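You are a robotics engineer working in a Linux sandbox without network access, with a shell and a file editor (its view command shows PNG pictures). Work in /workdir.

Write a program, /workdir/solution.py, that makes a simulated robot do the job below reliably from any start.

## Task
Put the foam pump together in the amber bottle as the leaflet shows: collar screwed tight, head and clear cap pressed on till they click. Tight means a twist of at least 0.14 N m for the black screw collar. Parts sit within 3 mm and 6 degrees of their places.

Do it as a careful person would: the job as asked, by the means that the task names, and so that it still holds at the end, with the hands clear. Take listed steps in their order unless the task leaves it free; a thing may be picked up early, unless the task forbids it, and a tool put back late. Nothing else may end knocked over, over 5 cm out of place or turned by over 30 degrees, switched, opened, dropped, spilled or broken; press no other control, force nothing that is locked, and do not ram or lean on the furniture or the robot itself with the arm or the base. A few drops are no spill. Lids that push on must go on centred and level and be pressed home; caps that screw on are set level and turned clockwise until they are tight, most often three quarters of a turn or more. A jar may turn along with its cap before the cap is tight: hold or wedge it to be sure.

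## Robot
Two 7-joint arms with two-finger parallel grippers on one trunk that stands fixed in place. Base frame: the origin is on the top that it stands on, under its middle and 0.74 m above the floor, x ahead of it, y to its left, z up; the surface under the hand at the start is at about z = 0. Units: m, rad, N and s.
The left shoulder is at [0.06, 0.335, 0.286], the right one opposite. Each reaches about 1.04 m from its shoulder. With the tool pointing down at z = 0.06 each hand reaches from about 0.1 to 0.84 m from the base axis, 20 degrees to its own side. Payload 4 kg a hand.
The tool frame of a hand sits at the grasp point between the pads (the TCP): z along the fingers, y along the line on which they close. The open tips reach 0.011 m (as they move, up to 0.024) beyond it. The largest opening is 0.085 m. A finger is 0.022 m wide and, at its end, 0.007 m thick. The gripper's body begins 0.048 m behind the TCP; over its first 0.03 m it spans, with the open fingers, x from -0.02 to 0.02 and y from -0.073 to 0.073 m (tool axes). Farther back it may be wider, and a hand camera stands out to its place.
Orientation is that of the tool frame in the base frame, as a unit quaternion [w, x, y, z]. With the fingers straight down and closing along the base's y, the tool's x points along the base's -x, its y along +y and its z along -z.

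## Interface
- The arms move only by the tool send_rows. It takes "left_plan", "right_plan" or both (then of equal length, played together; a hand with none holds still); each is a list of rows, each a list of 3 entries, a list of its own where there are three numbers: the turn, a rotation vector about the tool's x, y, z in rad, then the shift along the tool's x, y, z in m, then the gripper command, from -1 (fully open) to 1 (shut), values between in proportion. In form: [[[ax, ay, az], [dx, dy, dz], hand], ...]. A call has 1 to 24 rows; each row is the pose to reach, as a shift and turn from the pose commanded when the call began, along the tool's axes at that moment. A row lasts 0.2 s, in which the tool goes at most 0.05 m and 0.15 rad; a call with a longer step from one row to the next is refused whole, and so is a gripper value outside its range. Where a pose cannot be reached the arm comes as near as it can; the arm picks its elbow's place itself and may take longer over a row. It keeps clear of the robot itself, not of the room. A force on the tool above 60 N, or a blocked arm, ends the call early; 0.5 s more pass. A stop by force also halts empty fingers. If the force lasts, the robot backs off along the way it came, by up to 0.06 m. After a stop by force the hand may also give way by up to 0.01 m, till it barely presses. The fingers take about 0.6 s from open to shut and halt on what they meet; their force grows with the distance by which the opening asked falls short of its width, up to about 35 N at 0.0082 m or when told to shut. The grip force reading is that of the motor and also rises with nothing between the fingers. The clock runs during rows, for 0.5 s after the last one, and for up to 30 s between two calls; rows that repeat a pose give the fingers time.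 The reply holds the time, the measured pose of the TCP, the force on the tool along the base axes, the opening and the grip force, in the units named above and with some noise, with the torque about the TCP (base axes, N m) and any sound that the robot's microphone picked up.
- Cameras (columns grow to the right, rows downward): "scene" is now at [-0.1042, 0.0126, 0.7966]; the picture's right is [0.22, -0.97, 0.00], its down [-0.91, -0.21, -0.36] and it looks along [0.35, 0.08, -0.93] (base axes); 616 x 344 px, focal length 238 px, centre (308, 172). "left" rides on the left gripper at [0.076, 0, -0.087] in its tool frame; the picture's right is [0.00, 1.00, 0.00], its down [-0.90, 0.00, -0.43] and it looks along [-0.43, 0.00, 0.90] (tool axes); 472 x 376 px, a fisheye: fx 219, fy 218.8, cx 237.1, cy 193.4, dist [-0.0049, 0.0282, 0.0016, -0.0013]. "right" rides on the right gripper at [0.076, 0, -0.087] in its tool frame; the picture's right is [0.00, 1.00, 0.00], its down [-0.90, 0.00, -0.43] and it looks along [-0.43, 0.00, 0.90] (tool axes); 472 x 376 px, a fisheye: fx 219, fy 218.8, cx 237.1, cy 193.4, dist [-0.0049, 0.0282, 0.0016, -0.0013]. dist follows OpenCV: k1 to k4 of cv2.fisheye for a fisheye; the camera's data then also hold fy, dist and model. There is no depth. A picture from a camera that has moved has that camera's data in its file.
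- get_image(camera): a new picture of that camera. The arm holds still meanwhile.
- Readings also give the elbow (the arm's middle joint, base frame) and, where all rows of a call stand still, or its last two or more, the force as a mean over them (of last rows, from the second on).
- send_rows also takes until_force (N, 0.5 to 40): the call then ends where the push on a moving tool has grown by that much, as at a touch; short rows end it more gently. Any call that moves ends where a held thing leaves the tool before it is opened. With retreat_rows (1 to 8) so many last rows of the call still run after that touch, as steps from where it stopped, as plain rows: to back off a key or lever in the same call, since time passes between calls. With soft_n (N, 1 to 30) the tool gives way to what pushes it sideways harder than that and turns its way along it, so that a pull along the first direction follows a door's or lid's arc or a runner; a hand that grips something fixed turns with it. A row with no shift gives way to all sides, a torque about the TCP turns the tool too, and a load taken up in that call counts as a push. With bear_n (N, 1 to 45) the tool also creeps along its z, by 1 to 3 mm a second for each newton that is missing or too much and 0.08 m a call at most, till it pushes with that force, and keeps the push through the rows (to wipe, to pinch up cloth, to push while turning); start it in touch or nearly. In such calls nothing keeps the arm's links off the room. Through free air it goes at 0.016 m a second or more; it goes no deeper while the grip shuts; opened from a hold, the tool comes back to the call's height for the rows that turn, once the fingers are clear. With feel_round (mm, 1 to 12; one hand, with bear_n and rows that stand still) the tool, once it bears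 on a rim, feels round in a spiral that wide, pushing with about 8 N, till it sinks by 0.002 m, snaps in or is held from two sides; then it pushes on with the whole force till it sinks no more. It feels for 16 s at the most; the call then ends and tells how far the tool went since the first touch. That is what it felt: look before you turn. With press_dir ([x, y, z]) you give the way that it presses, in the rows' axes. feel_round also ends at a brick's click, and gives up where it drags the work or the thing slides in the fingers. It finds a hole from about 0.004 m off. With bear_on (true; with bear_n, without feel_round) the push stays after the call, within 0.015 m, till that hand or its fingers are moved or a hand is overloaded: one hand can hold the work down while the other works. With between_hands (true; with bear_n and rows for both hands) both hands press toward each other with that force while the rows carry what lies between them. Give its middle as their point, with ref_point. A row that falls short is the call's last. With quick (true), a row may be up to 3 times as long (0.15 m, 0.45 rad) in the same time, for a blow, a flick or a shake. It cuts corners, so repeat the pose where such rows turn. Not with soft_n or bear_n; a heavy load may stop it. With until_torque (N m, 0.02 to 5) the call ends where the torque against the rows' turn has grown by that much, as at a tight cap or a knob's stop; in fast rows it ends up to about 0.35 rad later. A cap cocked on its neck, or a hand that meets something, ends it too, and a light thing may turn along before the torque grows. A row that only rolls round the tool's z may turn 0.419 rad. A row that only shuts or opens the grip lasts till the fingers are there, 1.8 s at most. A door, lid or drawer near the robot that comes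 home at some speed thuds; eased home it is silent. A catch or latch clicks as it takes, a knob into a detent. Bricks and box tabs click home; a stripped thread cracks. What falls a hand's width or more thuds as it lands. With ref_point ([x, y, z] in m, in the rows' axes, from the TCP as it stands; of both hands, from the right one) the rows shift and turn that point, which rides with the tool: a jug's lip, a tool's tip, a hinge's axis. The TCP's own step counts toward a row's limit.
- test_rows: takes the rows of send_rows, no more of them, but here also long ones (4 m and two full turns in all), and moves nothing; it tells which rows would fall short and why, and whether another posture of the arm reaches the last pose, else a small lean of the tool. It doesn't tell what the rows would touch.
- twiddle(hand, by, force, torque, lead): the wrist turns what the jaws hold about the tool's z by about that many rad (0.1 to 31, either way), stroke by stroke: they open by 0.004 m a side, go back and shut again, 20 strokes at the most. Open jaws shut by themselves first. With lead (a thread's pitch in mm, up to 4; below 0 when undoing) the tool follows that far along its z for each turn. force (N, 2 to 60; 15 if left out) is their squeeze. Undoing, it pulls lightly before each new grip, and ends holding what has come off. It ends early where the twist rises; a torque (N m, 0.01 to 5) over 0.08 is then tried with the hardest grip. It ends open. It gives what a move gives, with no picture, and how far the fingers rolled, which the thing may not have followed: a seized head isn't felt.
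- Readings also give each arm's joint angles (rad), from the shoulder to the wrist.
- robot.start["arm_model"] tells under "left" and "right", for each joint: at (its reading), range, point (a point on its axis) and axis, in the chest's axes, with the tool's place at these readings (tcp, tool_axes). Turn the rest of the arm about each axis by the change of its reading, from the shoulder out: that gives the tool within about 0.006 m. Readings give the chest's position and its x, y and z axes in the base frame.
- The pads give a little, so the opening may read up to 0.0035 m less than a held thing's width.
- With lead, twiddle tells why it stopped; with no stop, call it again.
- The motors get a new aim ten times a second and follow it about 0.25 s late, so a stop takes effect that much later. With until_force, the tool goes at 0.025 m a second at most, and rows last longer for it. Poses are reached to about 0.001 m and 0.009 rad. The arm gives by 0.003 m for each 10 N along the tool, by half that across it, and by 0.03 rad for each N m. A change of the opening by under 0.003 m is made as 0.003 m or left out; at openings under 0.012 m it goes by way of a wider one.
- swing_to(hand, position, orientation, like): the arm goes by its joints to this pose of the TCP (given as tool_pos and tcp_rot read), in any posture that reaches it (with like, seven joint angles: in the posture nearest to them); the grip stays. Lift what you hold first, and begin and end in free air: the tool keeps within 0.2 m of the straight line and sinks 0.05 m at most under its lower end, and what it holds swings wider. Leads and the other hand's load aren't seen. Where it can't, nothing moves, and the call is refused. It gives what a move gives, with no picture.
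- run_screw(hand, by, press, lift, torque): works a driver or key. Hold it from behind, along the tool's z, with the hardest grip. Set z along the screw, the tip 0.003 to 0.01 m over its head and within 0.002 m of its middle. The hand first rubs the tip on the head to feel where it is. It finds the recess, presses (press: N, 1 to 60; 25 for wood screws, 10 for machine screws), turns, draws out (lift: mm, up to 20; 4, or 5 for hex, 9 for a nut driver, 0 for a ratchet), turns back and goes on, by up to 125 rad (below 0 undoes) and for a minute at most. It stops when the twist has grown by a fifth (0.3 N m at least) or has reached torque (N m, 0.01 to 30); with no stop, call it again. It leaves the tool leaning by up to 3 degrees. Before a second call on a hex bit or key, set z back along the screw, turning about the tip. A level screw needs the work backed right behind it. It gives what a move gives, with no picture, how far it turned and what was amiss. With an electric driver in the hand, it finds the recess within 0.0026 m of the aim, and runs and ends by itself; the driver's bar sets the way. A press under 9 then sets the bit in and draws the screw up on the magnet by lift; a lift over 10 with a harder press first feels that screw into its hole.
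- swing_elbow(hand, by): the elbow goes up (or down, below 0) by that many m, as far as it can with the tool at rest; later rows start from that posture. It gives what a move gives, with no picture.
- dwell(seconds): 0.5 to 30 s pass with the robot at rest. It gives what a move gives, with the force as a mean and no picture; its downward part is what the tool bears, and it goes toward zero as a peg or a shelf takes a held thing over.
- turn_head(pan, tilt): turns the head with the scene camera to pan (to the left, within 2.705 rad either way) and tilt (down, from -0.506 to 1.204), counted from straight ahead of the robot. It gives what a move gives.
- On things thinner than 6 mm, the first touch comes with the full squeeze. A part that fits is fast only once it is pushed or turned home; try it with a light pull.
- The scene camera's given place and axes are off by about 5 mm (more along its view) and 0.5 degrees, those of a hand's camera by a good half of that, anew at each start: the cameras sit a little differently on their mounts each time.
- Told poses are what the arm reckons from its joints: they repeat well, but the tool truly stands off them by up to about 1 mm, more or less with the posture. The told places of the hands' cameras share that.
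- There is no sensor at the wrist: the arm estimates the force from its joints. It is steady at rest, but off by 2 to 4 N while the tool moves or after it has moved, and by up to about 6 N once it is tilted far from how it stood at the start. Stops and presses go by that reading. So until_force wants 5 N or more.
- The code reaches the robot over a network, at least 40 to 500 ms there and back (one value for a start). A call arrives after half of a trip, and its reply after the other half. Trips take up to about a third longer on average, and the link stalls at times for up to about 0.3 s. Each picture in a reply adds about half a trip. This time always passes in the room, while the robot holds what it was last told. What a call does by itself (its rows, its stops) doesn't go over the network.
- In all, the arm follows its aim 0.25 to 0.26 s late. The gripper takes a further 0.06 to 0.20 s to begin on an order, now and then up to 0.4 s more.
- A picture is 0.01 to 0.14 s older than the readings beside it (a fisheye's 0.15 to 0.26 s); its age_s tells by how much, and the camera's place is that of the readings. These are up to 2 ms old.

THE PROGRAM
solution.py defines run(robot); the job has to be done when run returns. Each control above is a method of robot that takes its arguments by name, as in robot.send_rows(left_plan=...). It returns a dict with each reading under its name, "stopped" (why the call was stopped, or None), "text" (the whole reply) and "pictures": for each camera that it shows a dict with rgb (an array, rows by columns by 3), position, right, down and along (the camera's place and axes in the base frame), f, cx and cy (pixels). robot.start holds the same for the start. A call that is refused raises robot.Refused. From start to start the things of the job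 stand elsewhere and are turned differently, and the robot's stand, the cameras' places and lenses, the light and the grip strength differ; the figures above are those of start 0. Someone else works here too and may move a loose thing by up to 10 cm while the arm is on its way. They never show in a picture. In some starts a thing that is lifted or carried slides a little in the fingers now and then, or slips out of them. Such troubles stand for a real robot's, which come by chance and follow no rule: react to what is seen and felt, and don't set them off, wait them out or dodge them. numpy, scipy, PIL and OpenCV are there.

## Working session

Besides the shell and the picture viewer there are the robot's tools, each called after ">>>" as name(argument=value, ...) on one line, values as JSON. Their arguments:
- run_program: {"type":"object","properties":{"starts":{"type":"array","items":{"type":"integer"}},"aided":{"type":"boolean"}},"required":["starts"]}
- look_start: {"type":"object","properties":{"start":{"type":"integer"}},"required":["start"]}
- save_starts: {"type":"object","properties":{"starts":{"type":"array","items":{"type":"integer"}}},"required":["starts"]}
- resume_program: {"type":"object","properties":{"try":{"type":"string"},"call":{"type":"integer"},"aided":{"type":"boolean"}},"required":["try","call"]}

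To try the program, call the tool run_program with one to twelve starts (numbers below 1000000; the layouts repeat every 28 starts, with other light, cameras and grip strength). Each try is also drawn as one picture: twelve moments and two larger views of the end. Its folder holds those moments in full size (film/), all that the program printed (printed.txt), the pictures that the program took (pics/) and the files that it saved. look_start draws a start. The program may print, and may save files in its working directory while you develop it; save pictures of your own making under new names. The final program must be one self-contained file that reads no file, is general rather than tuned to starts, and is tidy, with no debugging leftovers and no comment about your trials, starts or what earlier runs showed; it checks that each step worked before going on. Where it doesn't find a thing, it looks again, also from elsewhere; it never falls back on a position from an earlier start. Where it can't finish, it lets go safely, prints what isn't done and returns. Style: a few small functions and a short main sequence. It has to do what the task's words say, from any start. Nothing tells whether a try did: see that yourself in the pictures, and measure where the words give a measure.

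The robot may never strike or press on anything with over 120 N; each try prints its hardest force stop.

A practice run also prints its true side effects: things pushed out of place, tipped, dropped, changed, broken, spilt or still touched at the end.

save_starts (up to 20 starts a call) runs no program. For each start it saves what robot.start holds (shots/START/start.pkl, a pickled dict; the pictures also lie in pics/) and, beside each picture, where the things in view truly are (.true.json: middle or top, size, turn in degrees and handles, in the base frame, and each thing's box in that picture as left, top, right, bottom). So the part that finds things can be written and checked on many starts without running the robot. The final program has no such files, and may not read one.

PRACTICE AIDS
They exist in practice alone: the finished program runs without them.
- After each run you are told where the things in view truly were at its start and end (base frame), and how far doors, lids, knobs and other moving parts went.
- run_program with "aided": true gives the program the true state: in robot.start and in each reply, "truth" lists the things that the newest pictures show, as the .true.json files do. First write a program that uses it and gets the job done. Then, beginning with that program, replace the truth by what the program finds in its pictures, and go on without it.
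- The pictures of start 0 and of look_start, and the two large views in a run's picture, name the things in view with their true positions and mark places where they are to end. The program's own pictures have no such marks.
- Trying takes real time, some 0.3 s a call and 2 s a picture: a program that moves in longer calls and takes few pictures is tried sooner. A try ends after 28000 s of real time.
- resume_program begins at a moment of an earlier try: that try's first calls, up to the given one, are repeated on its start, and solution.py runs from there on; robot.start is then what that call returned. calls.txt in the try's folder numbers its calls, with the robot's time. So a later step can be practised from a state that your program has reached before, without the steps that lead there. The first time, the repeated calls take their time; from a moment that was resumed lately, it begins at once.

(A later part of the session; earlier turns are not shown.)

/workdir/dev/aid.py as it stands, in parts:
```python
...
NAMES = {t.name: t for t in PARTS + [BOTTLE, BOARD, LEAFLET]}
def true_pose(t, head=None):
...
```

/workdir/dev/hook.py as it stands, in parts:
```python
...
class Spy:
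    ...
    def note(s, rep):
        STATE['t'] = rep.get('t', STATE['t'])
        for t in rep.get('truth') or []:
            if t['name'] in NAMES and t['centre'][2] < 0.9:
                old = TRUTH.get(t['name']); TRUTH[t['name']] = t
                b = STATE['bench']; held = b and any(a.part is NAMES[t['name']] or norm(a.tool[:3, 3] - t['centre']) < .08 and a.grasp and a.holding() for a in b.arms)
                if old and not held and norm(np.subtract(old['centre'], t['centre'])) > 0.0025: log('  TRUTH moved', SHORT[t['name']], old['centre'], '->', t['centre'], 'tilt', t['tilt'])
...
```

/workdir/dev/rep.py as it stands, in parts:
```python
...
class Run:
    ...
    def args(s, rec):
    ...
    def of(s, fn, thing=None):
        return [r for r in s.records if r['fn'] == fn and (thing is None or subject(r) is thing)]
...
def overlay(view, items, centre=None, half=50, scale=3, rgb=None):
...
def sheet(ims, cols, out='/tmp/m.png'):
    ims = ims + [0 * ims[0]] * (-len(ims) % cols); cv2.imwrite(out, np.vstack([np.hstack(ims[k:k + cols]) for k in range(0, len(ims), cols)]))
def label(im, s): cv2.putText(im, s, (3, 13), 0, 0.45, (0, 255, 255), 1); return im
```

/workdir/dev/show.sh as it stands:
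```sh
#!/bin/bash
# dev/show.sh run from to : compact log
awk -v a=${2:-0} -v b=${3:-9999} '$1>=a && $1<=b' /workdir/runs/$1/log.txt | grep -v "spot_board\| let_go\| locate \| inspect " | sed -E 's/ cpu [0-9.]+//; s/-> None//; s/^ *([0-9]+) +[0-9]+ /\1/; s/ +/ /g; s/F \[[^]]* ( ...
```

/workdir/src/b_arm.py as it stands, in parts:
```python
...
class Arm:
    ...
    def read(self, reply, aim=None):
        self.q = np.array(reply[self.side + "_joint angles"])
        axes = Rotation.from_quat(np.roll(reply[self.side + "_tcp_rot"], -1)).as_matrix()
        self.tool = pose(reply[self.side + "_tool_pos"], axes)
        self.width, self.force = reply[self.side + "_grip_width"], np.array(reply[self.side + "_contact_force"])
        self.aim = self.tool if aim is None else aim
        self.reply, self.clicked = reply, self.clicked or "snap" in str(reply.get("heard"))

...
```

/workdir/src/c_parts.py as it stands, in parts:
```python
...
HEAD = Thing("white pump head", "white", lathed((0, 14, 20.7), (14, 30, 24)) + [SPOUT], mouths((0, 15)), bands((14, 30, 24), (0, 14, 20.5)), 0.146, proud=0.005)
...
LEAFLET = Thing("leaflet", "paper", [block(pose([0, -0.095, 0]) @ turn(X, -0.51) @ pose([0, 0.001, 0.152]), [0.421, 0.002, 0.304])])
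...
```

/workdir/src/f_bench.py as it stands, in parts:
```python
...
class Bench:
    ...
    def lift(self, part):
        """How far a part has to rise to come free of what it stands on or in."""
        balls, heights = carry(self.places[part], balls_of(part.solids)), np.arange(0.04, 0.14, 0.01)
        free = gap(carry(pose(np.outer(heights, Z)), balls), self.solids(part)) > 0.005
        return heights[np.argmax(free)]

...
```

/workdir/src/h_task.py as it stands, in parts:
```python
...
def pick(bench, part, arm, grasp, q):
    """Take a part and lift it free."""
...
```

```bash
cd /workdir; grep -n "SLID\|TRUTH\|TROUBLE\|heard\|STOP\|astray\|add " runs/059_start28/log.txt | cut -c1-170 | head -60
```

```text
13:  19    60 add seal 
28:  45   147     SLID seal [-0.8 -0.2 -15.1] up in tool [-0.004  0.002 -1.   ] tilt 0 w 0.0137 in send_rows
34:  55   174 add barrel 
52:  98   298 add spring 
58: 106   322     TRUTH moved leaflet [0.405, 0.17, 0.133] -> [0.626, 0.585, 0.813] tilt 0
59: 106   322     TRUTH moved leaflet [0.626, 0.585, 0.813] -> [0.627, 0.145, 0.813] tilt 0
60: 107   324     TRUTH moved leaflet [0.627, 0.145, 0.813] -> [0.626, 0.585, 0.813] tilt 0
61: 107   324     TRUTH moved leaflet [0.626, 0.585, 0.813] -> [0.405, 0.17, 0.133] tilt 0
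62: 107   324     TRUTH moved leaflet [0.405, 0.17, 0.133] -> [0.627, 0.145, 0.813] tilt 0
63: 108   328     TRUTH moved leaflet [0.627, 0.145, 0.813] -> [0.626, 0.585, 0.813] tilt 0
64: 108   328     TRUTH moved leaflet [0.626, 0.585, 0.813] -> [0.405, 0.17, 0.133] tilt 0
65: 108   328     TRUTH moved leaflet [0.405, 0.17, 0.133] -> [0.627, 0.145, 0.813] tilt 0
66: 109   328     TRUTH moved leaflet [0.627, 0.145, 0.813] -> [0.405, 0.17, 0.133] tilt 0
75: 126   364     TRUTH moved spring [0.168, 0.183, 0.113] -> [0.166, 0.184, 0.092] tilt 1
80: 135   386 add piston 
98: 165   466 add collar 
115: 199   565     TRUTH moved leaflet [0.405, 0.17, 0.133] -> [0.626, 0.585, 0.813] tilt 0
116: 200   568     TRUTH moved leaflet [0.626, 0.585, 0.813] -> [0.405, 0.17, 0.133] tilt 0
117: 200   568     TRUTH moved leaflet [0.405, 0.17, 0.133] -> [0.626, 0.585, 0.813] tilt 0
118: 201   570     TRUTH moved leaflet [0.626, 0.585, 0.813] -> [0.405, 0.17, 0.133] tilt 0
119: 201   570     TRUTH moved leaflet [0.405, 0.17, 0.133] -> [0.626, 0.585, 0.813] tilt 0
120: 202   570     TRUTH moved leaflet [0.626, 0.585, 0.813] -> [0.405, 0.17, 0.133] tilt 0
121: 202   570     TRUTH moved leaflet [0.405, 0.17, 0.133] -> [0.626, 0.585, 0.813] tilt 0
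122: 203   572     TRUTH moved leaflet [0.626, 0.585, 0.813] -> [0.405, 0.17, 0.133] tilt 0
123: 203   572     TRUTH moved leaflet [0.405, 0.17, 0.133] -> [0.626, 0.585, 0.813] tilt 0
124: 204   577     TRUTH moved leaflet [0.626, 0.585, 0.813] -> [0.405, 0.17, 0.133] tilt 0
125: 204   577     TRUTH moved leaflet [0.405, 0.17, 0.133] -> [0.626, 0.585, 0.813] tilt 0
126: 205   577     TRUTH moved leaflet [0.626, 0.585, 0.813] -> [0.405, 0.17, 0.133] tilt 0
127: 205   577     TRUTH moved leaflet [0.405, 0.17, 0.133] -> [0.626, 0.585, 0.813] tilt 0
131: 206   579     TRUTH moved leaflet [0.626, 0.585, 0.813] -> [0.405, 0.17, 0.133] tilt 0
132: 206   579     TRUTH moved leaflet [0.405, 0.17, 0.133] -> [0.626, 0.585, 0.813] tilt 0
134: 207   582     TRUTH moved leaflet [0.626, 0.585, 0.813] -> [0.405, 0.17, 0.133] tilt 0
135: 207   582     TRUTH moved leaflet [0.405, 0.17, 0.133] -> [0.626, 0.585, 0.813] tilt 0
136: 210   596     TRUTH moved leaflet [0.626, 0.585, 0.813] -> [0.405, 0.17, 0.133] tilt 0
144: 224   679      TRUTH moved collar [0.167, 0.183, 0.126] -> [0.168, 0.183, 0.119] tilt 0
145: 224   679      STOP twiddle the twist at the wrist rose to the torque asked for
152: 238   711 add gauze 
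170: 267   774 add head 
179: 284   823   TROUBLE the fingers did not get hold of it
195: 313   923     TRUTH moved head [0.351, -0.173, 0.013] -> [0.351, -0.163, 0.011] tilt 89
211: 342   992     SLID head [-4.3 0.2 -1.7] up in tool [1. 0. 0.] tilt 0 w 0.0195 in send_rows
232: 403  1055   TROUBLE it does not go in
235: 407  1072      TRUTH moved bottle [0.17, 0.18, 0.09] -> [0.201, 0.263, 0.31] tilt 12
236: 407  1072      TRUTH moved seal [0.171, 0.179, 0.145] -> [0.212, 0.259, 0.363] tilt 12
237: 407  1072      TRUTH moved barrel [0.17, 0.18, 0.102] -> [0.203, 0.262, 0.322] tilt 12
238: 407  1072      TRUTH moved piston [0.171, 0.18, 0.174] -> [0.218, 0.256, 0.392] tilt 16
239: 407  1072      TRUTH moved gauze [0.171, 0.179, 0.2] -> [0.224, 0.253, 0.416] tilt 16
240: 407  1072      TRUTH moved collar [0.171, 0.18, 0.153] -> [0.213, 0.258, 0.371] tilt 12
241: 408  1077      TRUTH moved bottle [0.201, 0.263, 0.31] -> [0.301, 0.128, 0.065] tilt 36
242: 408  1077      TRUTH moved seal [0.212, 0.259, 0.363] -> [0.269, 0.13, 0.11] tilt 36
243: 408  1077      TRUTH moved barrel [0.203, 0.262, 0.322] -> [0.294, 0.128, 0.075] tilt 36
244: 408  1077      TRUTH moved piston [0.218, 0.256, 0.392] -> [0.255, 0.131, 0.128] tilt 39
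245: 408  1077      TRUTH moved gauze [0.224, 0.253, 0.416] -> [0.238, 0.134, 0.148] tilt 46
246: 408  1077      TRUTH moved collar [0.213, 0.258, 0.371] -> [0.264, 0.13, 0.116] tilt 36
247: 408  1077      TRUTH moved leaflet [0.405, 0.17, 0.133] -> [0.439, 0.163, 0.133] tilt 0
248: 408  1077      SLID head [1.9 -0.3 -1.4] up in tool [ 0.508  0.285 -0.813] tilt 49 w 0.0195 in swing_to
249: 410  1083      TRUTH moved bottle [0.301, 0.128, 0.065] -> [0.302, 0.007, 0.122] tilt 57
250: 410  1083      TRUTH moved seal [0.269, 0.13, 0.11] -> [0.279, 0.047, 0.152] tilt 57
251: 410  1083      TRUTH moved barrel [0.294, 0.128, 0.075] -> [0.297, 0.016, 0.129] tilt 57
252: 411  1086      TRUTH moved bottle [0.302, 0.007, 0.122] -> [0.181, 0.037, 0.096] tilt 47
```

```bash
cd /workdir && dev/show.sh 059_start32 0 120 230 | head -50; echo ......; dev/show.sh 059_start33 0 120 230 | head -50
```

```text
6scan_room q0.61/1096 q0.74/1822 q0.22/1532 q0.19/471 [-12.0 -6.2 -0.5] tilt 0/0 [-12.5 -7.7]
6survey 
20 spot bottle -> True q0.31/1611 [-0.4 1.3 -0.5] tilt 0/0
20 spot seal -> True q0.42/1019 [0.0 1.3 -0.5] tilt 0/0
20 spot gauze -> True q0.28/282 [0.4 1.0 0.0] tilt 0/0
20 spot collar -> True q0.29/2329 [-0.0 1.1 -0.5] tilt 0/0
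20 spot piston -> True q0.39/1032 [0.0 1.8 0.0] tilt 0/0
20 spot barrel -> True q0.32/1433 [-0.5 1.4 0.4] tilt 82/81
20 spot head -> False q0.04/305 ?
20 spot cap -> True q0.22/1101 [-0.6 0.6 -0.5] tilt 0/0
20 spot spring -> True q0.27/301 [-0.1 1.1 0.0] tilt 0/0
20add seal 
24 spot seal -> True q0.58/566 [0.4 0.9 -0.5] tilt 0/0
24 pick seal left g4.5 tilt -0 vert 0 h 17 op 5
25 grip left [20.0] -> [20.0] gf 0.0 Fz -1.3
30 refused swing_to it found no way there; nothing moved
32 refused swing_to it found no way there; nothing moved
34 refused swing_to it found no way there; nothing moved
36 refused swing_to it found no way there; nothing moved
36 swing astray left [-1.901 -0.728 -2.215 1.358 -1.588 1.421 -0.827] [-1.597 -1.166 -2.414 0.646 -0.661 1.471 0.676] got [-1.628 -1.122 -2.351 0.726 -0.81 1.482 0.494]
38 refused swing_to it found no way there; nothing moved
40 refused swing_to it found no way there; nothing moved
42 refused swing_to it found no way there; nothing moved
44 refused swing_to it found no way there; nothing moved
44 swing astray left [-1.878 -0.689 -2.283 0.642 -0.806 1.744 0.599] [-1.597 -1.166 -2.414 0.646 -0.661 1.471 0.676] got [-1.616 -1.122 -2.316 0.641 -0.752 1.529 0.679]
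46 refused swing_to it found no way there; nothing moved
48 refused swing_to it found no way there; nothing moved
50 refused swing_to it found no way there; nothing moved
52 refused swing_to it found no way there; nothing moved
52 swing astray left [-1.773 -0.763 -2.122 1.018 -0.991 1.677 0.864] [-1.597 -1.166 -2.414 0.646 -0.661 1.471 0.676] got [-1.611 -1.122 -2.351 0.693 -0.723 1.501 0.705]
54 refused swing_to it found no way there; nothing moved
56 refused swing_to it found no way there; nothing moved
58 refused swing_to it found no way there; nothing moved
60 refused swing_to it found no way there; nothing moved
60 swing astray left [-2.03 -0.518 -2.562 0.892 -0.365 1.609 0.965] [-1.597 -1.166 -2.414 0.646 -0.661 1.471 0.676] got [-1.634 -1.093 -2.375 0.682 -0.675 1.496 0.731]
60 TROUBLE no free way for the left arm
60 recover 
67 spot bottle -> True q0.40/843 [-0.5 0.5 -0.5] tilt 0/0
75 spot seal -> True q0.57/558 [0.0 0.7 -0.5] tilt 0/0
75 pick seal left g4.5 tilt -0 vert 0 h 17 op 5
76 grip left [20.0] -> [20.0] gf 0.0 Fz -0.3
81 refused swing_to it found no way there; nothing moved
83 refused swing_to it found no way there; nothing moved
85 refused swing_to it found no way there; nothing moved
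87 refused swing_to it found no way there; nothing moved
87 swing astray left [-1.744 -0.623 -2.224 1.396 -0.681 1.801 -1.19 ] [-1.597 -1.167 -2.415 0.645 -0.661 1.472 0.674] got [-1.614 -1.101 -2.388 0.738 -0.665 1.515 0.445]
89 refused swing_to it found no way there; nothing moved
91 refused swing_to it found no way there; nothing moved
93 refused swing_to it found no way there; nothing moved
95 refused swing_to it found no way there; nothing moved
......
6scan_room q1.08/1061 q0.83/1410 q0.36/1487 q0.30/435 [1.5 0.6 -0.5] tilt 0/0 [4.4 1.0]
6survey 
19 spot bottle -> True q0.27/1486 [0.2 -0.8 -0.5] tilt 0/0
19 spot seal -> True q0.40/962 [-0.7 -0.6 -0.5] tilt 0/0
19 spot gauze -> True q0.26/222 [0.1 -0.7 0.0] tilt 0/0
19 spot collar -> True q0.24/2022 [0.1 0.2 -0.3] tilt 17/20
19 spot piston -> True q0.28/482 [0.1 -0.4 0.9] tilt 94/96
19 spot barrel -> True q0.26/1532 [-0.5 -0.5 0.0] tilt 0/0
19 spot head -> True q0.18/791 [-0.5 -0.5 -0.3] tilt 87/90
19 spot cap -> True q0.23/1169 [-0.3 -1.0 -0.5] tilt 0/0
19 spot spring -> True q0.41/245 [-1.2 0.2 0.0] tilt 0/0
19add seal 
23 spot seal -> True q0.53/571 [-0.3 -0.5 -0.5] tilt 0/0
23 pick seal left g4.5 tilt -0 vert 0 h 17 op 5
24 grip left [20.0] -> [20.1] gf 0.1 Fz -0.3
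30 confirm seal q0.54/305 [0.4 -0.4 -0.5] tilt 0/0
32 move left touch 6.0 False at [206.6 -342.4 50.4] short [-0.6 -0.2 7.7] Fz 3.6 w [20.5]
34 grip left [8.3] -> [9.9] gf 5.3 Fz 1.3
35 put left 
38 TROUBLE no free way for the left arm
38 recover 
42 spot bottle -> True q0.30/880 [1.0 -0.4 -0.5] tilt 0/0
42 put left 
45 TROUBLE no free way for the left arm
45 recover 
49 spot bottle -> True q0.33/801 [0.9 -0.2 -0.5] tilt 0/0
49 put left 
52 TROUBLE no free way for the left arm
52 recover 
56 spot bottle -> True q0.26/889 [1.1 -0.0 -0.5] tilt 0/0
56 put left 
59 TROUBLE no free way for the left arm
59 recover 
60 refused swing_to it found no way there; nothing moved
66 spot bottle -> True q0.35/784 [0.7 0.0 -0.5] tilt 0/0
66 put left 
69 TROUBLE no free way for the left arm
69 recover 
73 spot bottle -> True q0.29/794 [1.7 -0.6 -0.5] tilt 0/0
73 put left 
76 TROUBLE no free way for the left arm
76 recover 
80 spot bottle -> True q0.29/798 [0.8 -0.1 -0.5] tilt 0/0
80 put left 
83 TROUBLE no free way for the left arm
83 recover 
84 refused swing_to it found no way there; nothing moved
89 spot bottle -> True q0.38/848 [0.9 -0.3 -0.5] tilt 0/0
89 put left 
92 TROUBLE no free way for the left arm
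```

```bash
cd /workdir && sed -i "s/t\['centre'\]\[2\] < 0.9:/t['centre'][2] < 0.7:/" dev/hook.py && dev/show.sh 059_start28 267 406 170 | grep -v leaflet | head -70; echo; grep -v "spot_board\|leaflet" runs/059_start33/log.txt | sed -n '20,45p' | cut -c1-200
```

```text
267 confirm bottle q0.23/1639 [-0.1 -1.0 -0.5] tilt 0/0
267 spot_fitted gauze -> q0.37/147 [0.3 -0.4 -0.1] tilt 4/0 true [0.167, 0.182, 0.16]
267add head 
275 spot head -> True q0.18/575 [0.6 1.0 0.0] tilt 180/180
275 pick head left g3.0 tilt-150 vert 30 h 0 op 4
276 grip left [28.5] -> [26.9] gf 0.1 Fz 0.8
280 confirm head q0.20/318 [1.0 -0.6 0.0] tilt 180/180
282 move left touch 6.0 False at [96.5 -247.4 71.6] short [-6.0 5.9 29.3] Fz 1.2 w [26.9]
283 grip left [28.5] -> [26.9] gf 0.1 Fz 1.2
284 TROUBLE the fingers did not get hold of it
284 recover 
289 spot bottle -> True q0.21/1681 [0.3 -2.1 -0.5] tilt 0/0
294 spot head -> True q0.30/555 [1.4 -0.1 0.0] tilt 180/180
294 pick head left g3.0 tilt 120 vert 60 h -2 op 9
295 grip left [38.5] -> [38.9] gf 0.1 Fz -1.2
298 refused swing_to it found no way there; nothing moved
302 confirm head q0.30/318 [1.1 1.1 0.0] tilt 180/180
304 move left touch 6.0 True at [111.2 -242.2 38.7] short [-0.1 0.5 -0.4] Fz -1.2 w [38.9]
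305 grip left [17.5] -> [19.9] gf 16.4 Fz -0.5
306 set_down left 
312 move left touch 6.0 True at [374.8 -175.3 31.1] short [0.7 -0.3 1.8] Fz 3.4 w [19.5]
313 TRUTH moved head [0.351, -0.173, 0.013] -> [0.351, -0.163, 0.011] tilt 89
313 grip left [38.5] -> [39.3] gf 0.2 Fz -0.4
318 spot head -> True q0.29/439 [0.0 -0.5 -0.3] tilt 90/89
318 pick head right g1.1 tilt -90 vert 0 h 0 op 9
319 grip right [38.5] -> [39.3] gf 0.0 Fz 2.1
324 confirm head q0.43/256 [-0.1 -0.1 -0.3] tilt 90/89
326 move right touch 6.0 True at [365.3 -166.7 28.4] short [-0.6 -0.2 0.2] Fz 1.1 w [39.3]
327 grip right [17.5] -> [19.9] gf 15.8 Fz 0.9
328 put right 
329 refused swing_to it found no way there; nothing moved
331 refused swing_to it found no way there; nothing moved
340 watch_hand right -> 
341 check_hold right q0.23/481 [-0.5 0.7 0.2] tilt 0/1
341 confirm bottle q0.16/1142 [-1.4 -0.0 -0.5] tilt 0/0
342 SLID head [-4.3 0.2 -1.7] up in tool [1. 0. 0.] tilt 0 w 0.0195 in send_rows
344 move right touch 12 False at [172.9 168.3 157.4] short [-0.1 0.5 8.0] Fz -0.5 w [19.5]
347 move right touch 12 True at [173.9 168.1 154.8] short [-0.4 0.3 5.4] Fz 9.1 w [19.5]
350 move right touch 12 True at [174.5 168.3 154.8] short [-1.1 0.5 5.4] Fz 10.3 w [19.5]
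353 move right touch 12 True at [174.4 168.9 154.6] short [-0.5 -0.1 5.2] Fz 8.1 w [19.5]
356 move right touch 12 True at [173.1 169.0 154.4] short [-0.5 0.0 5.0] Fz 9.7 w [19.5]
359 move right touch 12 True at [173.2 168.5 154.6] short [0.2 0.7 5.2] Fz 10.8 w [19.5]
362 move right touch 12 True at [173.4 167.4 154.6] short [-0.2 0.7 5.2] Fz 10.4 w [19.5]
365 move right touch 12 True at [174.1 167.6 154.6] short [-0.8 0.9 5.2] Fz 9.2 w [19.5]
368 move right touch 12 True at [175.3 168.1 154.6] short [-1.6 0.3 5.2] Fz 9.7 w [19.5]
371 move right touch 12 True at [175.4 168.8 154.4] short [-1.1 -0.3 5.0] Fz 8.8 w [19.5]
374 move right touch 12 True at [175.0 169.9 154.5] short [-0.6 -0.2 5.1] Fz 8.8 w [19.5]
377 move right touch 12 True at [174.1 169.8 154.3] short [-0.2 -0.6 4.9] Fz 9.3 w [19.5]
380 move right touch 12 True at [173.5 169.8 154.3] short [0.5 -0.3 4.9] Fz 9.6 w [19.5]
383 move right touch 12 True at [172.7 169.4 154.4] short [0.7 0.3 5.0] Fz 9.2 w [19.5]
386 move right touch 12 True at [172.7 168.5 154.5] short [1.0 0.7 5.1] Fz 11.1 w [19.5]
389 move right touch 12 True at [172.5 167.3 154.5] short [0.5 0.8 5.1] Fz 10.5 w [19.5]
392 move right touch 12 True at [172.7 166.2 154.6] short [-0.3 0.6 5.2] Fz 9.7 w [19.5]
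395 move right touch 12 True at [173.5 165.9 154.7] short [-0.8 0.7 5.3] Fz 8.3 w [19.5]
398 move right touch 12 True at [174.7 166.5 154.5] short [-0.9 0.9 5.1] Fz 9.9 w [19.5]
401 move right touch 12 True at [175.4 167.3 154.2] short [-1.1 0.8 4.8] Fz 10. w [19.5]
403 TROUBLE it does not go in
403 recover 

  35   120  put left 
  38   172   TROUBLE no free way for the left arm
  38   172  recover  
  38   172   locate bottle 
  42   201    spot bottle -> True q0.30/880 [1.0 -0.4 -0.5] tilt 0/0 cpu 0.5
  42   201  put left 
  45   256   TROUBLE no free way for the left arm
  45   256  recover  
  45   256   locate bottle 
  49   280    spot bottle -> True q0.33/801 [0.9 -0.2 -0.5] tilt 0/0 cpu 0.4
  49   280  put left 
  52   336   TROUBLE no free way for the left arm
  52   336  recover  
  52   336   locate bottle 
  56   366    spot bottle -> True q0.26/889 [1.1 -0.0 -0.5] tilt 0/0 cpu 0.5
  56   366  put left 
  59   414   TROUBLE no free way for the left arm
  59   414  recover  
  59   414   locate bottle 
  60   414      refused swing_to it found no way there; nothing moved
  66   457    spot bottle -> True q0.35/784 [0.7 0.0 -0.5] tilt 0/0 cpu 0.4
  66   457  put left 
  69   511   TROUBLE no free way for the left arm
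  69   511  recover  
  69   511   locate bottle 
  73   532    spot bottle -> True q0.29/794 [1.7 -0.6 -0.5] tilt 0/0 cpu 0.5
```

```bash
cd /workdir && dev/show.sh 059_start30 19 9999 150 | grep -v "leaflet\|refused\|confirm\|watch_hand\|spot bottle" | awk 'BEGIN{n=0} /move .* False/{n++; if(n>3) next} !/move .* False/{n=0} {print}' | head -130
```

```text
22 spot seal -> True q0.23/1099 [-4.0 -1.5 -0.5] tilt 0/0
22 spot gauze -> True q0.12/218 [-1.6 0.4 -0.0] tilt 0/0
22 spot collar -> True q0.13/2085 [-3.0 -0.3 -0.3] tilt 15/16
22 spot piston -> True q0.17/924 [0.3 0.3 0.0] tilt 0/0
22 spot barrel -> True q0.14/1251 [0.4 2.4 -0.3] tilt 87/87
22 spot head -> False q0.06/575 ?
22 spot cap -> False q0.10/1122 ?
22 spot spring -> True q0.33/307 [-1.7 0.1 -0.0] tilt 0/0
22add seal 
28 spot seal -> True q0.49/524 [0.4 -0.1 -0.5] tilt 0/0
28 pick seal right g4.5 tilt -0 vert 0 h 17 op 5
29 grip right [20.0] -> [20.1] gf 0.0 Fz -0.8
33 move right touch 6.0 False at [112.5 33.0 50.2] short [-0.2 -0.3 7.5] Fz 0.4 w [20.1]
35 grip right [8.3] -> [9.9] gf 7.9 Fz -0.7
36 put right 
45 check_hold right q0.31/412 [0.6 0.6 -0.2] tilt 0/0
48 move right touch 6.0 True at [137.1 176.2 136.9] short [0.6 0.2 1.3] Fz 2.6 w [9.9]
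49 grip right [13.5] -> [13.6] gf 0.1 Fz -1.5
50 SLID seal [0.2 -0.3 -15.9] up in tool [-0.001 -0.004 -1. ] tilt 0 w 0.0136 in send_rows
50 move right touch 30 True at [136.8 176.4 121.9] short [-0.3 0.3 0.1] Fz -2.2 w [13.6]
51 grip right [20.0] -> [20.5] gf 0.0 Fz -1.8
60 spot_fitted seal -> q0.52/601 [-0.6 -0.9 -1.9] tilt 0/0 true [0.141, 0.162, 0.112]
60add barrel 
69 spot barrel -> True q0.28/756 [-0.6 -0.2 0.3] tilt 86/87
69 pick barrel left g2.4 tilt 90 vert 4 h124 op 9
70 grip left [46.5] -> [46.5] gf 0.0 Fz -0.5
75 move left touch 6.0 True at [166.3 -260.8 36.8] short [0.2 -0.5 -0.2] Fz 0.4 w [46.5]
76 grip left [25.5] -> [27.9] gf 15.4 Fz 0.3
77 TRUTH moved barrel [0.217, -0.225, 0.017] -> [0.258, -0.26, 0.012] tilt 81
77 STOP send_rows stopped in row 6 (left hand): the held thing left the tool; the commanded pose is now the measured one
77 move left touch None False at [166.1 -260.2 77.2] short [0.0 0.1 0.2] Fz 0. w [25.1]
77 put left 
79 SLID barrel [681.2 55.0 196.3] up in tool [ 0.298 -0.227 -0.927] tilt 81 w 0.0251 in swing_to
80 SLID barrel [16.3 -820.9 -313.8] up in tool [-0.824 0.222 -0.521] tilt 81 w 0.0251 in swing_to
81 SLID barrel [171.9 541.7 378.4] up in tool [-0.722 -0.662 -0.199] tilt 81 w 0.0251 in swing_to
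82 SLID barrel [-130.9 -442.9 -243.5] up in tool [-1. 0. 0.] tilt 81 w 0.0251 in swing_to
86 TROUBLE it slipped out of the fingers
86 recover 
101 spot barrel -> False q0.00/0 [-215.9 410.5 47.0] tilt 0/81
105 spot barrel -> False q0.09/269 [-215.9 410.5 47.0] tilt 0/81
109 spot barrel -> False q0.10/104 [-215.9 410.5 47.0] tilt 0/81
113 spot barrel -> False q-0.03/675 [-215.9 410.5 47.0] tilt 0/81
117 spot barrel -> False q0.03/340 [-215.9 410.5 47.0] tilt 0/81
121 spot barrel -> False q0.00/0 [-215.9 410.5 47.0] tilt 0/81
129 spot barrel -> False q0.03/91 [-215.9 410.5 47.0] tilt 0/81
133 swing astray left [ 0.654 0.166 -1.084 2.218 -0.532 1.539 -1.059] [-2.055 -0.363 -2.713 1.051 -0.145 1.775 -2.567] got [-1.963 -0.386 -2.545 1.045
134 swing astray left [-1.963 -0.386 -2.545 1.045 -0.211 1.791 -2.512] [-2.074 0.051 -2.715 1.218 -0.379 1.654 -2.304] got [-1.834 0.052 -2.499 1.215 
138 spot barrel -> True q0.11/228 [-25.6 29.4 0.0] tilt 81/81
143 spot barrel -> False q-0.01/876 [-25.6 29.4 0.0] tilt 81/81
143 TROUBLE the pump barrel is nowhere to be seen
143 recover 
158 spot barrel -> True q0.28/821 [-0.1 1.0 -0.2] tilt 81/81
158 pick barrel right g2.3 tilt 60 vert 21 h126 op 9
159 grip right [46.5] -> [46.5] gf 0.1 Fz -1.6
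167 move right touch 6.0 True at [388.0 -303.8 36.7] short [0.1 0.6 -0.2] Fz -0.1 w [46.5]
168 grip right [25.5] -> [27.6] gf 15.7 Fz -0.2
169 put right 
178 check_hold right q0.40/982 [0.5 -0.5 1.3] tilt 0/0
181 move right touch 6.0 False at [151.7 155.7 143.4] short [-0.2 -0.1 2.7] Fz -0.3 w [27.6]
182 grip right [46.5] -> [46.8] gf 0.1 Fz -1.1
192 spot_fitted barrel -> q0.37/787 [-1.6 0.1 -0.0] tilt 1/0 true [0.141, 0.163, 0.069]
192add spring 
196 spot spring -> True q0.35/146 [1.0 0.6 -0.0] tilt 0/0
196 pick spring right g1.0 tilt -0 vert 0 h 52 op 9
197 grip right [28.0] -> [27.6] gf 0.1 Fz -0.9
201 move right touch 6.0 True at [109.8 -50.8 75.6] short [-0.2 0.2 0.1] Fz -0.6 w [27.6]
202 grip right [7.0] -> [9.6] gf 32.7 Fz -0.5
203 put right 
209 check_hold right q0.36/190 [-1.0 -0.5 0.7] tilt 0/0
212 move right touch 6.0 True at [140.7 163.8 152.1] short [-0.1 0.2 0.2] Fz 0.3 w [9.6]
213 TRUTH moved spring [0.141, 0.163, 0.112] -> [0.14, 0.163, 0.092] tilt 0
213 grip right [28.0] -> [27.9] gf 0.0 Fz -0.5
219 spot_fitted spring -> q0.23/90 [1.5 -2.6 7.5] tilt 3/0 true [0.141, 0.163, 0.092]
219add piston 
223 spot piston -> True q0.34/490 [0.3 -1.9 0.0] tilt 0/0
223 pick piston right g0.1 tilt -0 vert 0 h 38 op 9
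224 grip right [31.5] -> [31.3] gf 0.2 Fz -1.7
229 move right touch 6.0 True at [98.7 -85.4 61.6] short [-0.0 -0.5 0.1] Fz -0.3 w [31.3]
230 grip right [10.5] -> [13.9] gf 15.5 Fz -0.1
231 put right 
237 check_hold right q0.24/379 [-0.3 1.0 0.4] tilt 0/0
240 move right touch 6.0 True at [140.0 164.2 161.3] short [-0.6 0.4 1.7] Fz 3.1 w [13.6]
241 grip right [31.5] -> [31.9] gf 0.1 Fz -1.
248 spot_fitted piston -> q0.39/266 [-0.9 0.6 -0.3] tilt 2/0 true [0.141, 0.162, 0.134]
248add collar 
256 spot collar -> True q0.18/1125 [-1.8 1.9 0.4] tilt 12/16
256 pick collar right g0.1 tilt -0 vert 12 h 22 op 9
257 grip right [64.7] -> [65.1] gf 0.0 Fz -0.5
267 move right touch 6.0 True at [218.1 58.9 38.5] short [0.5 -0.6 -0.5] Fz -1.6 w [65.1]
268 grip right [43.7] -> [47.7] gf 15.3 Fz -1.7
269 put right 
282 check_hold right q0.11/1112 [-0.2 0.4 0.3] tilt 0/4
285 move right touch 6.0 False at [143.4 166.2 166.0] short [-0.2 0.4 26.0] Fz 1.7 w [47.7]
288 move right touch 6.0 False at [144.3 166.5 166.3] short [-0.6 0.7 26.3] Fz 1.2 w [47.7]
291 move right touch 6.0 False at [144.0 167.1 165.8] short [-0.2 0.2 25.8] Fz 0.5 w [47.7]
318 SLID collar [0.3 0.7 -2.3] up in tool [ 0.001 0.003 -1. ] tilt 19 w 0.0471 in send_rows
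318 move right touch 6.0 False at [143.8 169.3 163.1] short [-1.1 0.9 23.1] Fz 0.9 w [47.1]
321 move right touch 6.0 False at [143.8 169.7 163.6] short [-0.4 0.2 23.6] Fz -0.9 w [47.1]
324 move right touch 6.0 False at [142.9 170.1 163.3] short [-0.0 0.6 23.3] Fz 1.7 w [47.1]
371 TROUBLE it does not go in
371 recover 
384 put right 
387 SLID collar [2.1 0.3 -0.7] up in tool [-0. -0.003 -1. ] tilt 21 w 0.0459 in swing_to
392 check_hold right q0.24/1028 [-0.0 1.4 -1.8] tilt 22/21
395 move right touch 6.0 False at [140.5 161.9 148.5] short [-0.9 0.4 9.6] Fz -1.4 w [45.9]
398 TRUTH moved bottle [0.141, 0.162, 0.057] -> [0.145, 0.165, 0.058] tilt 2
398 TRUTH moved barrel [0.141, 0.162, 0.069] -> [0.145, 0.165, 0.07] tilt 2
398 move right touch 6.0 True at [142.6 162.0 140.5] short [-0.1 0.5 1.6] Fz 2.6 w [45.9]
399 TRUTH moved seal [0.144, 0.163, 0.113] -> [0.147, 0.167, 0.112] tilt 0
399 TRUTH moved piston [0.143, 0.162, 0.135] -> [0.146, 0.167, 0.134] tilt 0
399 TRUTH moved collar [0.143, 0.163, 0.127] -> [0.146, 0.167, 0.126] tilt 0
399 grip right [64.7] -> [64.5] gf 0.0 Fz 1.1
414 spot_fitted collar -> q0.25/1195 [-0.7 -0.0 -1.2] tilt 0/0 true [0.146, 0.167, 0.126]
414 screw_tight 
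415 grip left [85.0] -> [85.3] gf 0.1 Fz -1.7
422 move left touch 6.0 True at [139.3 166.5 37.8] short [0.5 -0.2 -0.1] Fz -3.3 w [85.3]
423 grip left [47.0] -> [55.2] gf 42.0 Fz -3.5
423 twist_collar 
424 grip right [70.0] -> [70.4] gf 0.1 Fz -0.4
430 move right touch 6.0 True at [143.6 167.1 137.5] short [-0.1 0.0 -0.4] Fz -0.1 w [70.4]
431 TRUTH moved collar [0.146, 0.168, 0.126] -> [0.144, 0.167, 0.12] tilt 0
431 STOP twiddle the twist at the wrist rose to the torque asked for
431 twiddle {'stopped': 'the twist at the wrist rose to the torque asked for', 't': 1338.5, 'fingers rolled': 12.479, 'strokes': 7} [0.1447, 0.1688, 0
432 grip right [70.0] -> [69.1] gf 0.1 Fz -2.
434 grip left [85.0] -> [85.3] gf 0.0 Fz -3.6
442 spot_fitted collar -> q0.23/1155 [-1.4 0.4 -0.9] tilt 0/0 true [0.144, 0.167, 0.12]
442add gauze 
447 spot gauze -> True q0.17/130 [-1.1 1.1 -0.0] tilt 0/0
447 pick gauze left g0.6 tilt -0 vert 0 h 22 op 9
448 grip left [27.0] -> [27.3] gf 0.1 Fz -0.1
```

```bash
cd /workdir && dev/show.sh 059_start30 460 9999 150 | grep -v "leaflet\|refused\|confirm\|watch_hand\|spot bottle -> True" | awk 'BEGIN{n=0} /move .* False/{n++; if(n>3) next} !/move .* False/{n=0} {print}' | head -50; for s in 29 34; do echo == $s; grep "SLID\|TRUTH\|TROUBLE\|STOP\|pick\|astray" runs/059_start$s/log.txt | grep -v leaflet | cut -c1-130; done
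```

```text
463 check_hold left q0.35/94 [0.8 -0.1 1.0] tilt 0/0
466 move left touch 6.0 False at [142.3 167.4 186.2] short [0.2 -0.4 2.8] Fz 0.2 w [9.3]
467 grip left [27.0] -> [26.7] gf 0.1 Fz -0.1
473 spot_fitted gauze -> q0.31/154 [-0.4 -1.1 0.4] tilt 5/0 true [0.143, 0.168, 0.16]
473add head 
477 spot head -> True q0.32/305 [-0.4 -0.2 -0.4] tilt 87/90
477 recover 
486 spot head -> True q0.23/384 [-1.2 1.5 0.1] tilt 79/90
486 recover 
497 spot head -> True q0.35/416 [0.5 -0.1 -0.5] tilt 83/90
497 recover 
509 spot head -> True q0.14/355 [-1.7 1.4 1.1] tilt 72/90
509 pick head left g2.2 tilt-105 vert 33 h 24 op 9
510 grip left [42.0] -> [41.8] gf 0.1 Fz 0.
515 move left touch 6.0 True at [100.6 -242.2 36.6] short [-0.7 0.3 -0.2] Fz 0.2 w [41.8]
516 grip left [21.0] -> [23.9] gf 14.9 Fz 0.3
517 put left 
530 check_hold left q0.08/360 [-1.0 -0.3 0.7] tilt 0/18
533 STOP send_rows stopped in row 16 (left hand): the held thing left the tool; the commanded pose is now the measured one
533 SLID head [4.8 -1.4 7.3] up in tool [0.966 0. 0.258] tilt 30 w 0.0201 in send_rows
533 move left touch 12 False at [121.5 171.4 169.2] short [-0.2 -0.1 -0.2] Fz -4.3 w [20.1]
534 SLID head [-44.0 2.1 -9.8] up in tool [0.967 0.001 0.255] tilt 35 w 0.0201 in send_rows
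534 TROUBLE it slipped out of the fingers
534 recover 
541 spot bottle -> False q0.05/1695 [-0.7 4.4 -0.5] tilt 0/0
556 spot head -> False q0.00/0 [-29.7 -1.5 -155.0] tilt 0/35
561 spot head -> False q0.03/207 [-29.7 -1.5 -155.0] tilt 0/35
567 spot head -> True q0.15/83 [58.1 -30.5 -156.3] tilt 83/35
573 spot head -> False q-0.05/31 [58.1 -30.5 -156.3] tilt 83/35
581 spot head -> False q0.01/288 [58.1 -30.5 -156.3] tilt 83/35
586 spot head -> False q0.02/132 [58.1 -30.5 -156.3] tilt 83/35
592 spot head -> False q0.02/2 [58.1 -30.5 -156.3] tilt 83/35
596 spot head -> False q0.04/173 [58.1 -30.5 -156.3] tilt 83/35
600 spot head -> True q0.51/41 [257.4 -95.7 -155.0] tilt 82/35
605 spot head -> True q0.12/205 [257.4 -94.9 -159.2] tilt 90/35
605 recover 
609 spot bottle -> False q0.07/1898 [-0.8 -1.6 -0.5] tilt 0/0
622 spot head -> True q0.26/161 [249.2 -98.8 -153.6] tilt 75/35
622 recover 
626 spot bottle -> False q0.09/1810 [-0.3 0.4 -0.5] tilt 0/0
634 spot bottle -> False q0.06/1682 [-0.6 0.1 -0.5] tilt 0/0
639 spot bottle -> False q0.08/1884 [-0.6 0.1 -0.5] tilt 0/0
647 spot bottle -> False q0.08/1593 [-1.0 2.0 -0.5] tilt 0/0
656 spot bottle -> False q0.09/1711 [-1.2 0.9 -0.5] tilt 0/0
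661 spot bottle -> False q0.03/10 [-1.2 0.9 -0.5] tilt 0/0
666 spot bottle -> False q0.00/0 [-1.2 0.9 -0.5] tilt 0/0
677 spot bottle -> False q0.01/1 [-1.2 0.9 -0.5] tilt 0/0
677 TROUBLE the amber bottle is nowhere to be seen
677 recover 
698 spot head -> True q0.14/93 [258.6 -99.3 -156.3] tilt 90/35
== 29
  26    95  pick seal right g4.5 tilt  -0 vert  0 h 17 op 5
  48   147     SLID seal [0.0 -0.5 -15.5] up in tool [-0.001  0.001 -1.   ] tilt 0 w 0.0139 in send_rows
  63   200  pick barrel right g2.3 tilt  45 vert 36 h126 op 9
  93   285  pick spring right g1.0 tilt  -0 vert  0 h 52 op 9
 114   350     SLID spring [2.1 -0.3 -1.4] up in tool [-0.001 -0.002 -1.   ] tilt 4 w 0.0092 in send_rows
 115   351     TRUTH moved spring [0.171, 0.17, 0.11] -> [0.173, 0.17, 0.092] tilt 0
 126   389  pick piston right g0.1 tilt  -0 vert  0 h 38 op 9
 154   467  pick collar right g0.1 tilt  -0 vert  0 h 22 op 9
 198   636      TRUTH moved collar [0.172, 0.17, 0.126] -> [0.172, 0.17, 0.119] tilt 0
 198   636      STOP twiddle the twist at the wrist rose to the torque asked for
 213   673  pick gauze left g0.6 tilt  -0 vert  0 h 22 op 9
 244   765  pick head left g1.4 tilt -90 vert  5 h  0 op 4
 297   862     TRUTH moved head [0.176, 0.174, 0.164] -> [0.175, 0.174, 0.16] tilt 1
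 298   864     TRUTH moved gauze [0.175, 0.171, 0.159] -> [0.172, 0.171, 0.16] tilt 0
 308   884  pick cap right g0.2 tilt  -0 vert  0 h 50 op 9
== 34
  30   115  pick seal right g4.5 tilt  -0 vert  0 h 17 op 5
  52   171     SLID seal [0.5 -0.5 -16.4] up in tool [ 0.004 -0.004 -1.   ] tilt 0 w 0.0136 in send_rows
  68   218  pick barrel left g3.2 tilt -90 vert 17 h112 op 9
  96   286     TRUTH moved barrel [0.179, 0.176, 0.073] -> [0.18, 0.177, 0.069] tilt 0
 114   327  pick spring right g1.0 tilt  -0 vert  0 h 52 op 9
 133   366     TRUTH moved spring [0.18, 0.174, 0.112] -> [0.18, 0.176, 0.092] tilt 0
 146   398  pick piston right g0.1 tilt  -0 vert  0 h 38 op 9
 179   495  pick collar right g0.1 tilt  -0 vert  0 h 22 op 9
 194   542      swing astray left [-0.201  0.688  0.632  2.002  0.967  0.935  2.182] [ 0.755 -0.721 -0.407  1.912  1.108  1.314 -0
 197   551      swing astray left [ 0.871 -0.583 -0.857  1.592  0.908  1.827 -0.709] [ 0.61  -0.912 -1.154  1.869  0.772  1.643 -1
 252   737      TRUTH moved collar [0.18, 0.175, 0.126] -> [0.18, 0.176, 0.119] tilt 0
 252   737      STOP twiddle the twist at the wrist rose to the torque asked for
 268   781  pick gauze left g0.6 tilt  -0 vert  0 h 22 op 9
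 311   884  pick head left g1.8 tilt  90 vert  7 h  0 op 9
 343   952     TRUTH moved gauze [0.177, 0.176, 0.159] -> [0.181, 0.176, 0.16] tilt 2
 343   952     TRUTH moved head [0.174, 0.176, 0.167] -> [0.179, 0.177, 0.168] tilt 6
 374   996     TRUTH moved head [0.18, 0.178, 0.164] -> [0.18, 0.178, 0.16] tilt 1
 375   998     TRUTH moved head [0.18, 0.178, 0.16] -> [0.178, 0.176, 0.161] tilt 3
 385  1016  pick cap right g0.2 tilt  -0 vert  0 h 50 op 9
```

```bash
cd /workdir
for s in 28 29 30 32 33 34; do echo "== $s"; grep "confirm" runs/059_start$s/log.txt | head -14 | awk '{printf "%s %s %s%s %s | ", $4,$7,$8,$9,""}'; echo; done
cat > /tmp/t23.py <<'EOF'
exec(open('/workdir/dev/rep.py').read())
ims=[]
for n in (28,29,30,32,33,34):
    r = Run(f'059_start{n}'); b = r.args(r.records[0])[0]
    for a in b.arms:
        E=a.camera_error; print(n, a.side, np.round(E[:3,3]*1000,1), np.round(np.degrees(Rotation.from_matrix(E[:3,:3]).as_rotvec()),2))
EOF
python3 /tmp/t23.py; ls runs/059_start30/pics | head -12
```

```text
== 28
seal q0.57/313 [-1.10.9  | bottle q0.34/801 [-0.6-0.1  | bottle q0.33/1479 [0.80.6  | barrel q0.36/511 [-1.4-0.0  | bottle q0.34/1047 [0.7-0.0  | bottle q0.25/1772 [-0.2-0.6  | spring q0.22/83 [1.30.3  | bottle q0.31/1395 [-0.5-0.2  | bottle q0.41/1664 [-0.10.5  | piston q0.41/273 [-0.30.0  | bottle q0.28/1401 [0.60.1  | bottle q0.26/1738 [-1.20.1  | collar q0.33/713 [0.30.4  | bottle q0.27/1254 [-0.7-0.5  | 
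== 29
seal q0.57/300 [-0.2-0.6  | bottle q0.29/786 [0.20.1  | bottle q0.45/1474 [2.31.0  | barrel q0.38/510 [0.0-0.2  | bottle q0.33/1099 [1.41.8  | bottle q0.28/1796 [1.51.4  | spring q0.19/69 [6.30.9  | bottle q0.26/1399 [1.31.1  | bottle q0.37/1801 [1.41.8  | piston q0.39/232 [0.70.2  | bottle q0.25/1380 [1.30.7  | bottle q0.26/1653 [0.11.3  | collar q0.32/682 [-0.70.1  | bottle q0.23/1304 [0.41.2  | 
== 30
seal q0.51/181 [1.5-0.3  | bottle q0.30/782 [0.70.2  | bottle q0.32/1469 [-0.1-0.6  | barrel q0.37/626 [0.81.4  | barrel q0.53/537 [0.6-0.5  | bottle q0.33/1019 [0.20.8  | bottle q0.26/1836 [-1.6-0.5  | spring q0.37/84 [-1.01.0  | bottle q0.25/1383 [-0.40.8  | bottle q0.33/1726 [0.5-0.8  | piston q0.41/221 [-2.30.1  | bottle q0.23/1389 [-0.50.6  | bottle q0.19/1699 [-1.00.3  | collar q0.25/667 [0.22.7  | 
== 32

== 33
seal q0.54/305 [0.4-0.4  | 
== 34
seal q0.53/287 [-0.6-0.4  | bottle q0.32/782 [-0.2-0.2  | bottle q0.41/1466 [-0.4-0.5  | barrel q0.36/508 [0.4-1.1  | bottle q0.22/520 [-1.40.1  | bottle q0.23/1756 [0.2-1.2  | spring q0.29/112 [0.0-0.6  | bottle q0.29/1350 [0.8-1.5  | bottle q0.43/1643 [0.7-1.5  | piston q0.41/256 [0.4-0.5  | bottle q0.25/1361 [0.4-1.3  | bottle q0.24/1666 [-0.0-1.4  | collar q0.32/673 [0.2-1.4  | bottle q0.20/1283 [-0.1-0.8  | 
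28 left [ 3.   6.  -2.5] [ 0.   -0.12  0.25]
28 right [-0.4 -1.3  6.6] [ 0.    0.01 -0.03]
29 left [ 0.5  3.3 -0.1] [ 0.    0.04 -0.08]
29 right [-1.8 -3.4 -1.2] [-0.   -0.02  0.05]
30 left [ 0.1 -1.2 -3.4] [ 0.    0.11 -0.24]
30 right [ 0.9  0.1 -1.5] [ 0.    0.05 -0.1 ]
32 left [ 2.3 -1.   0.2] [ 0.    0.11 -0.23]
32 right [ 1.  -0.5  0.2] [-0.   -0.02  0.04]
33 left [-4.2  1.4 -0.6] [ 0.   -0.01  0.01]
33 right [ 1.3  3.9 -1.2] [ 0.    0.02 -0.04]
34 left [-0.6  0.2 -5.4] [ 0.   -0.01  0.02]
34 right [ 2.3 -0.5 -3.3] [-0.    0.01 -0.02]
000_left.json
000_left.png
000_right.json
000_right.png
000_scene.json
000_scene.png
002_scene.json
002_scene.png
004_scene.json
004_scene.png
006_scene.json
006_scene.png
```

```bash
cd /workdir && head -5 runs/059_start30/log.txt | cut -c1-200; cat > /tmp/t24.py <<'EOF'
exec(open('/workdir/dev/rep.py').read())
r = Run('059_start30'); rec = r.of('spot', HEAD)[0]; b, th, views, c, rad = r.args(rec)
T = {NAMES[k]: true_pose(t) for k, t in rec['truth'].items() if k not in (LEAFLET.name, HEAD.name)}
ims=[]
for v in views:
    ims.append(label(overlay(v, [(k,p) for k,p in T.items()], None, scale=1.25), str(np.round(v.eye,2))+' '+('L' if np.allclose(v.raw[2] if hasattr(v,'raw') else 0, 0) else '')))
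sheet(ims,3)
for a in rec['args'][2][1]: print([np.allclose(a[3], arm.camera_error) for arm in b.arms])
EOF
python3 /tmp/t24.py
```

```text
   6     8 scan_room  -> None q0.78/2186 q0.89/2582 q0.39/1568 q0.34/401 [1.6 -1.7 -0.5] tilt 0/0 ? cpu 18.1
   6     8 survey  
  22    72  spot_board  -> None q0.13/7928 q0.13/7928 [-3.3 -0.8] yaw -90.7 cpu 2.1
  22    72  spot bottle -> True q0.14/1407 [0.5 -1.9 -0.5] tilt 0/0 cpu 0.9
  22    72  spot seal -> True q0.23/1099 [-4.0 -1.5 -0.5] tilt 0/0 cpu 5.0
[False, True]
[False, True]
[False, True]
[False, True]
[False, True]
[False, True]
```

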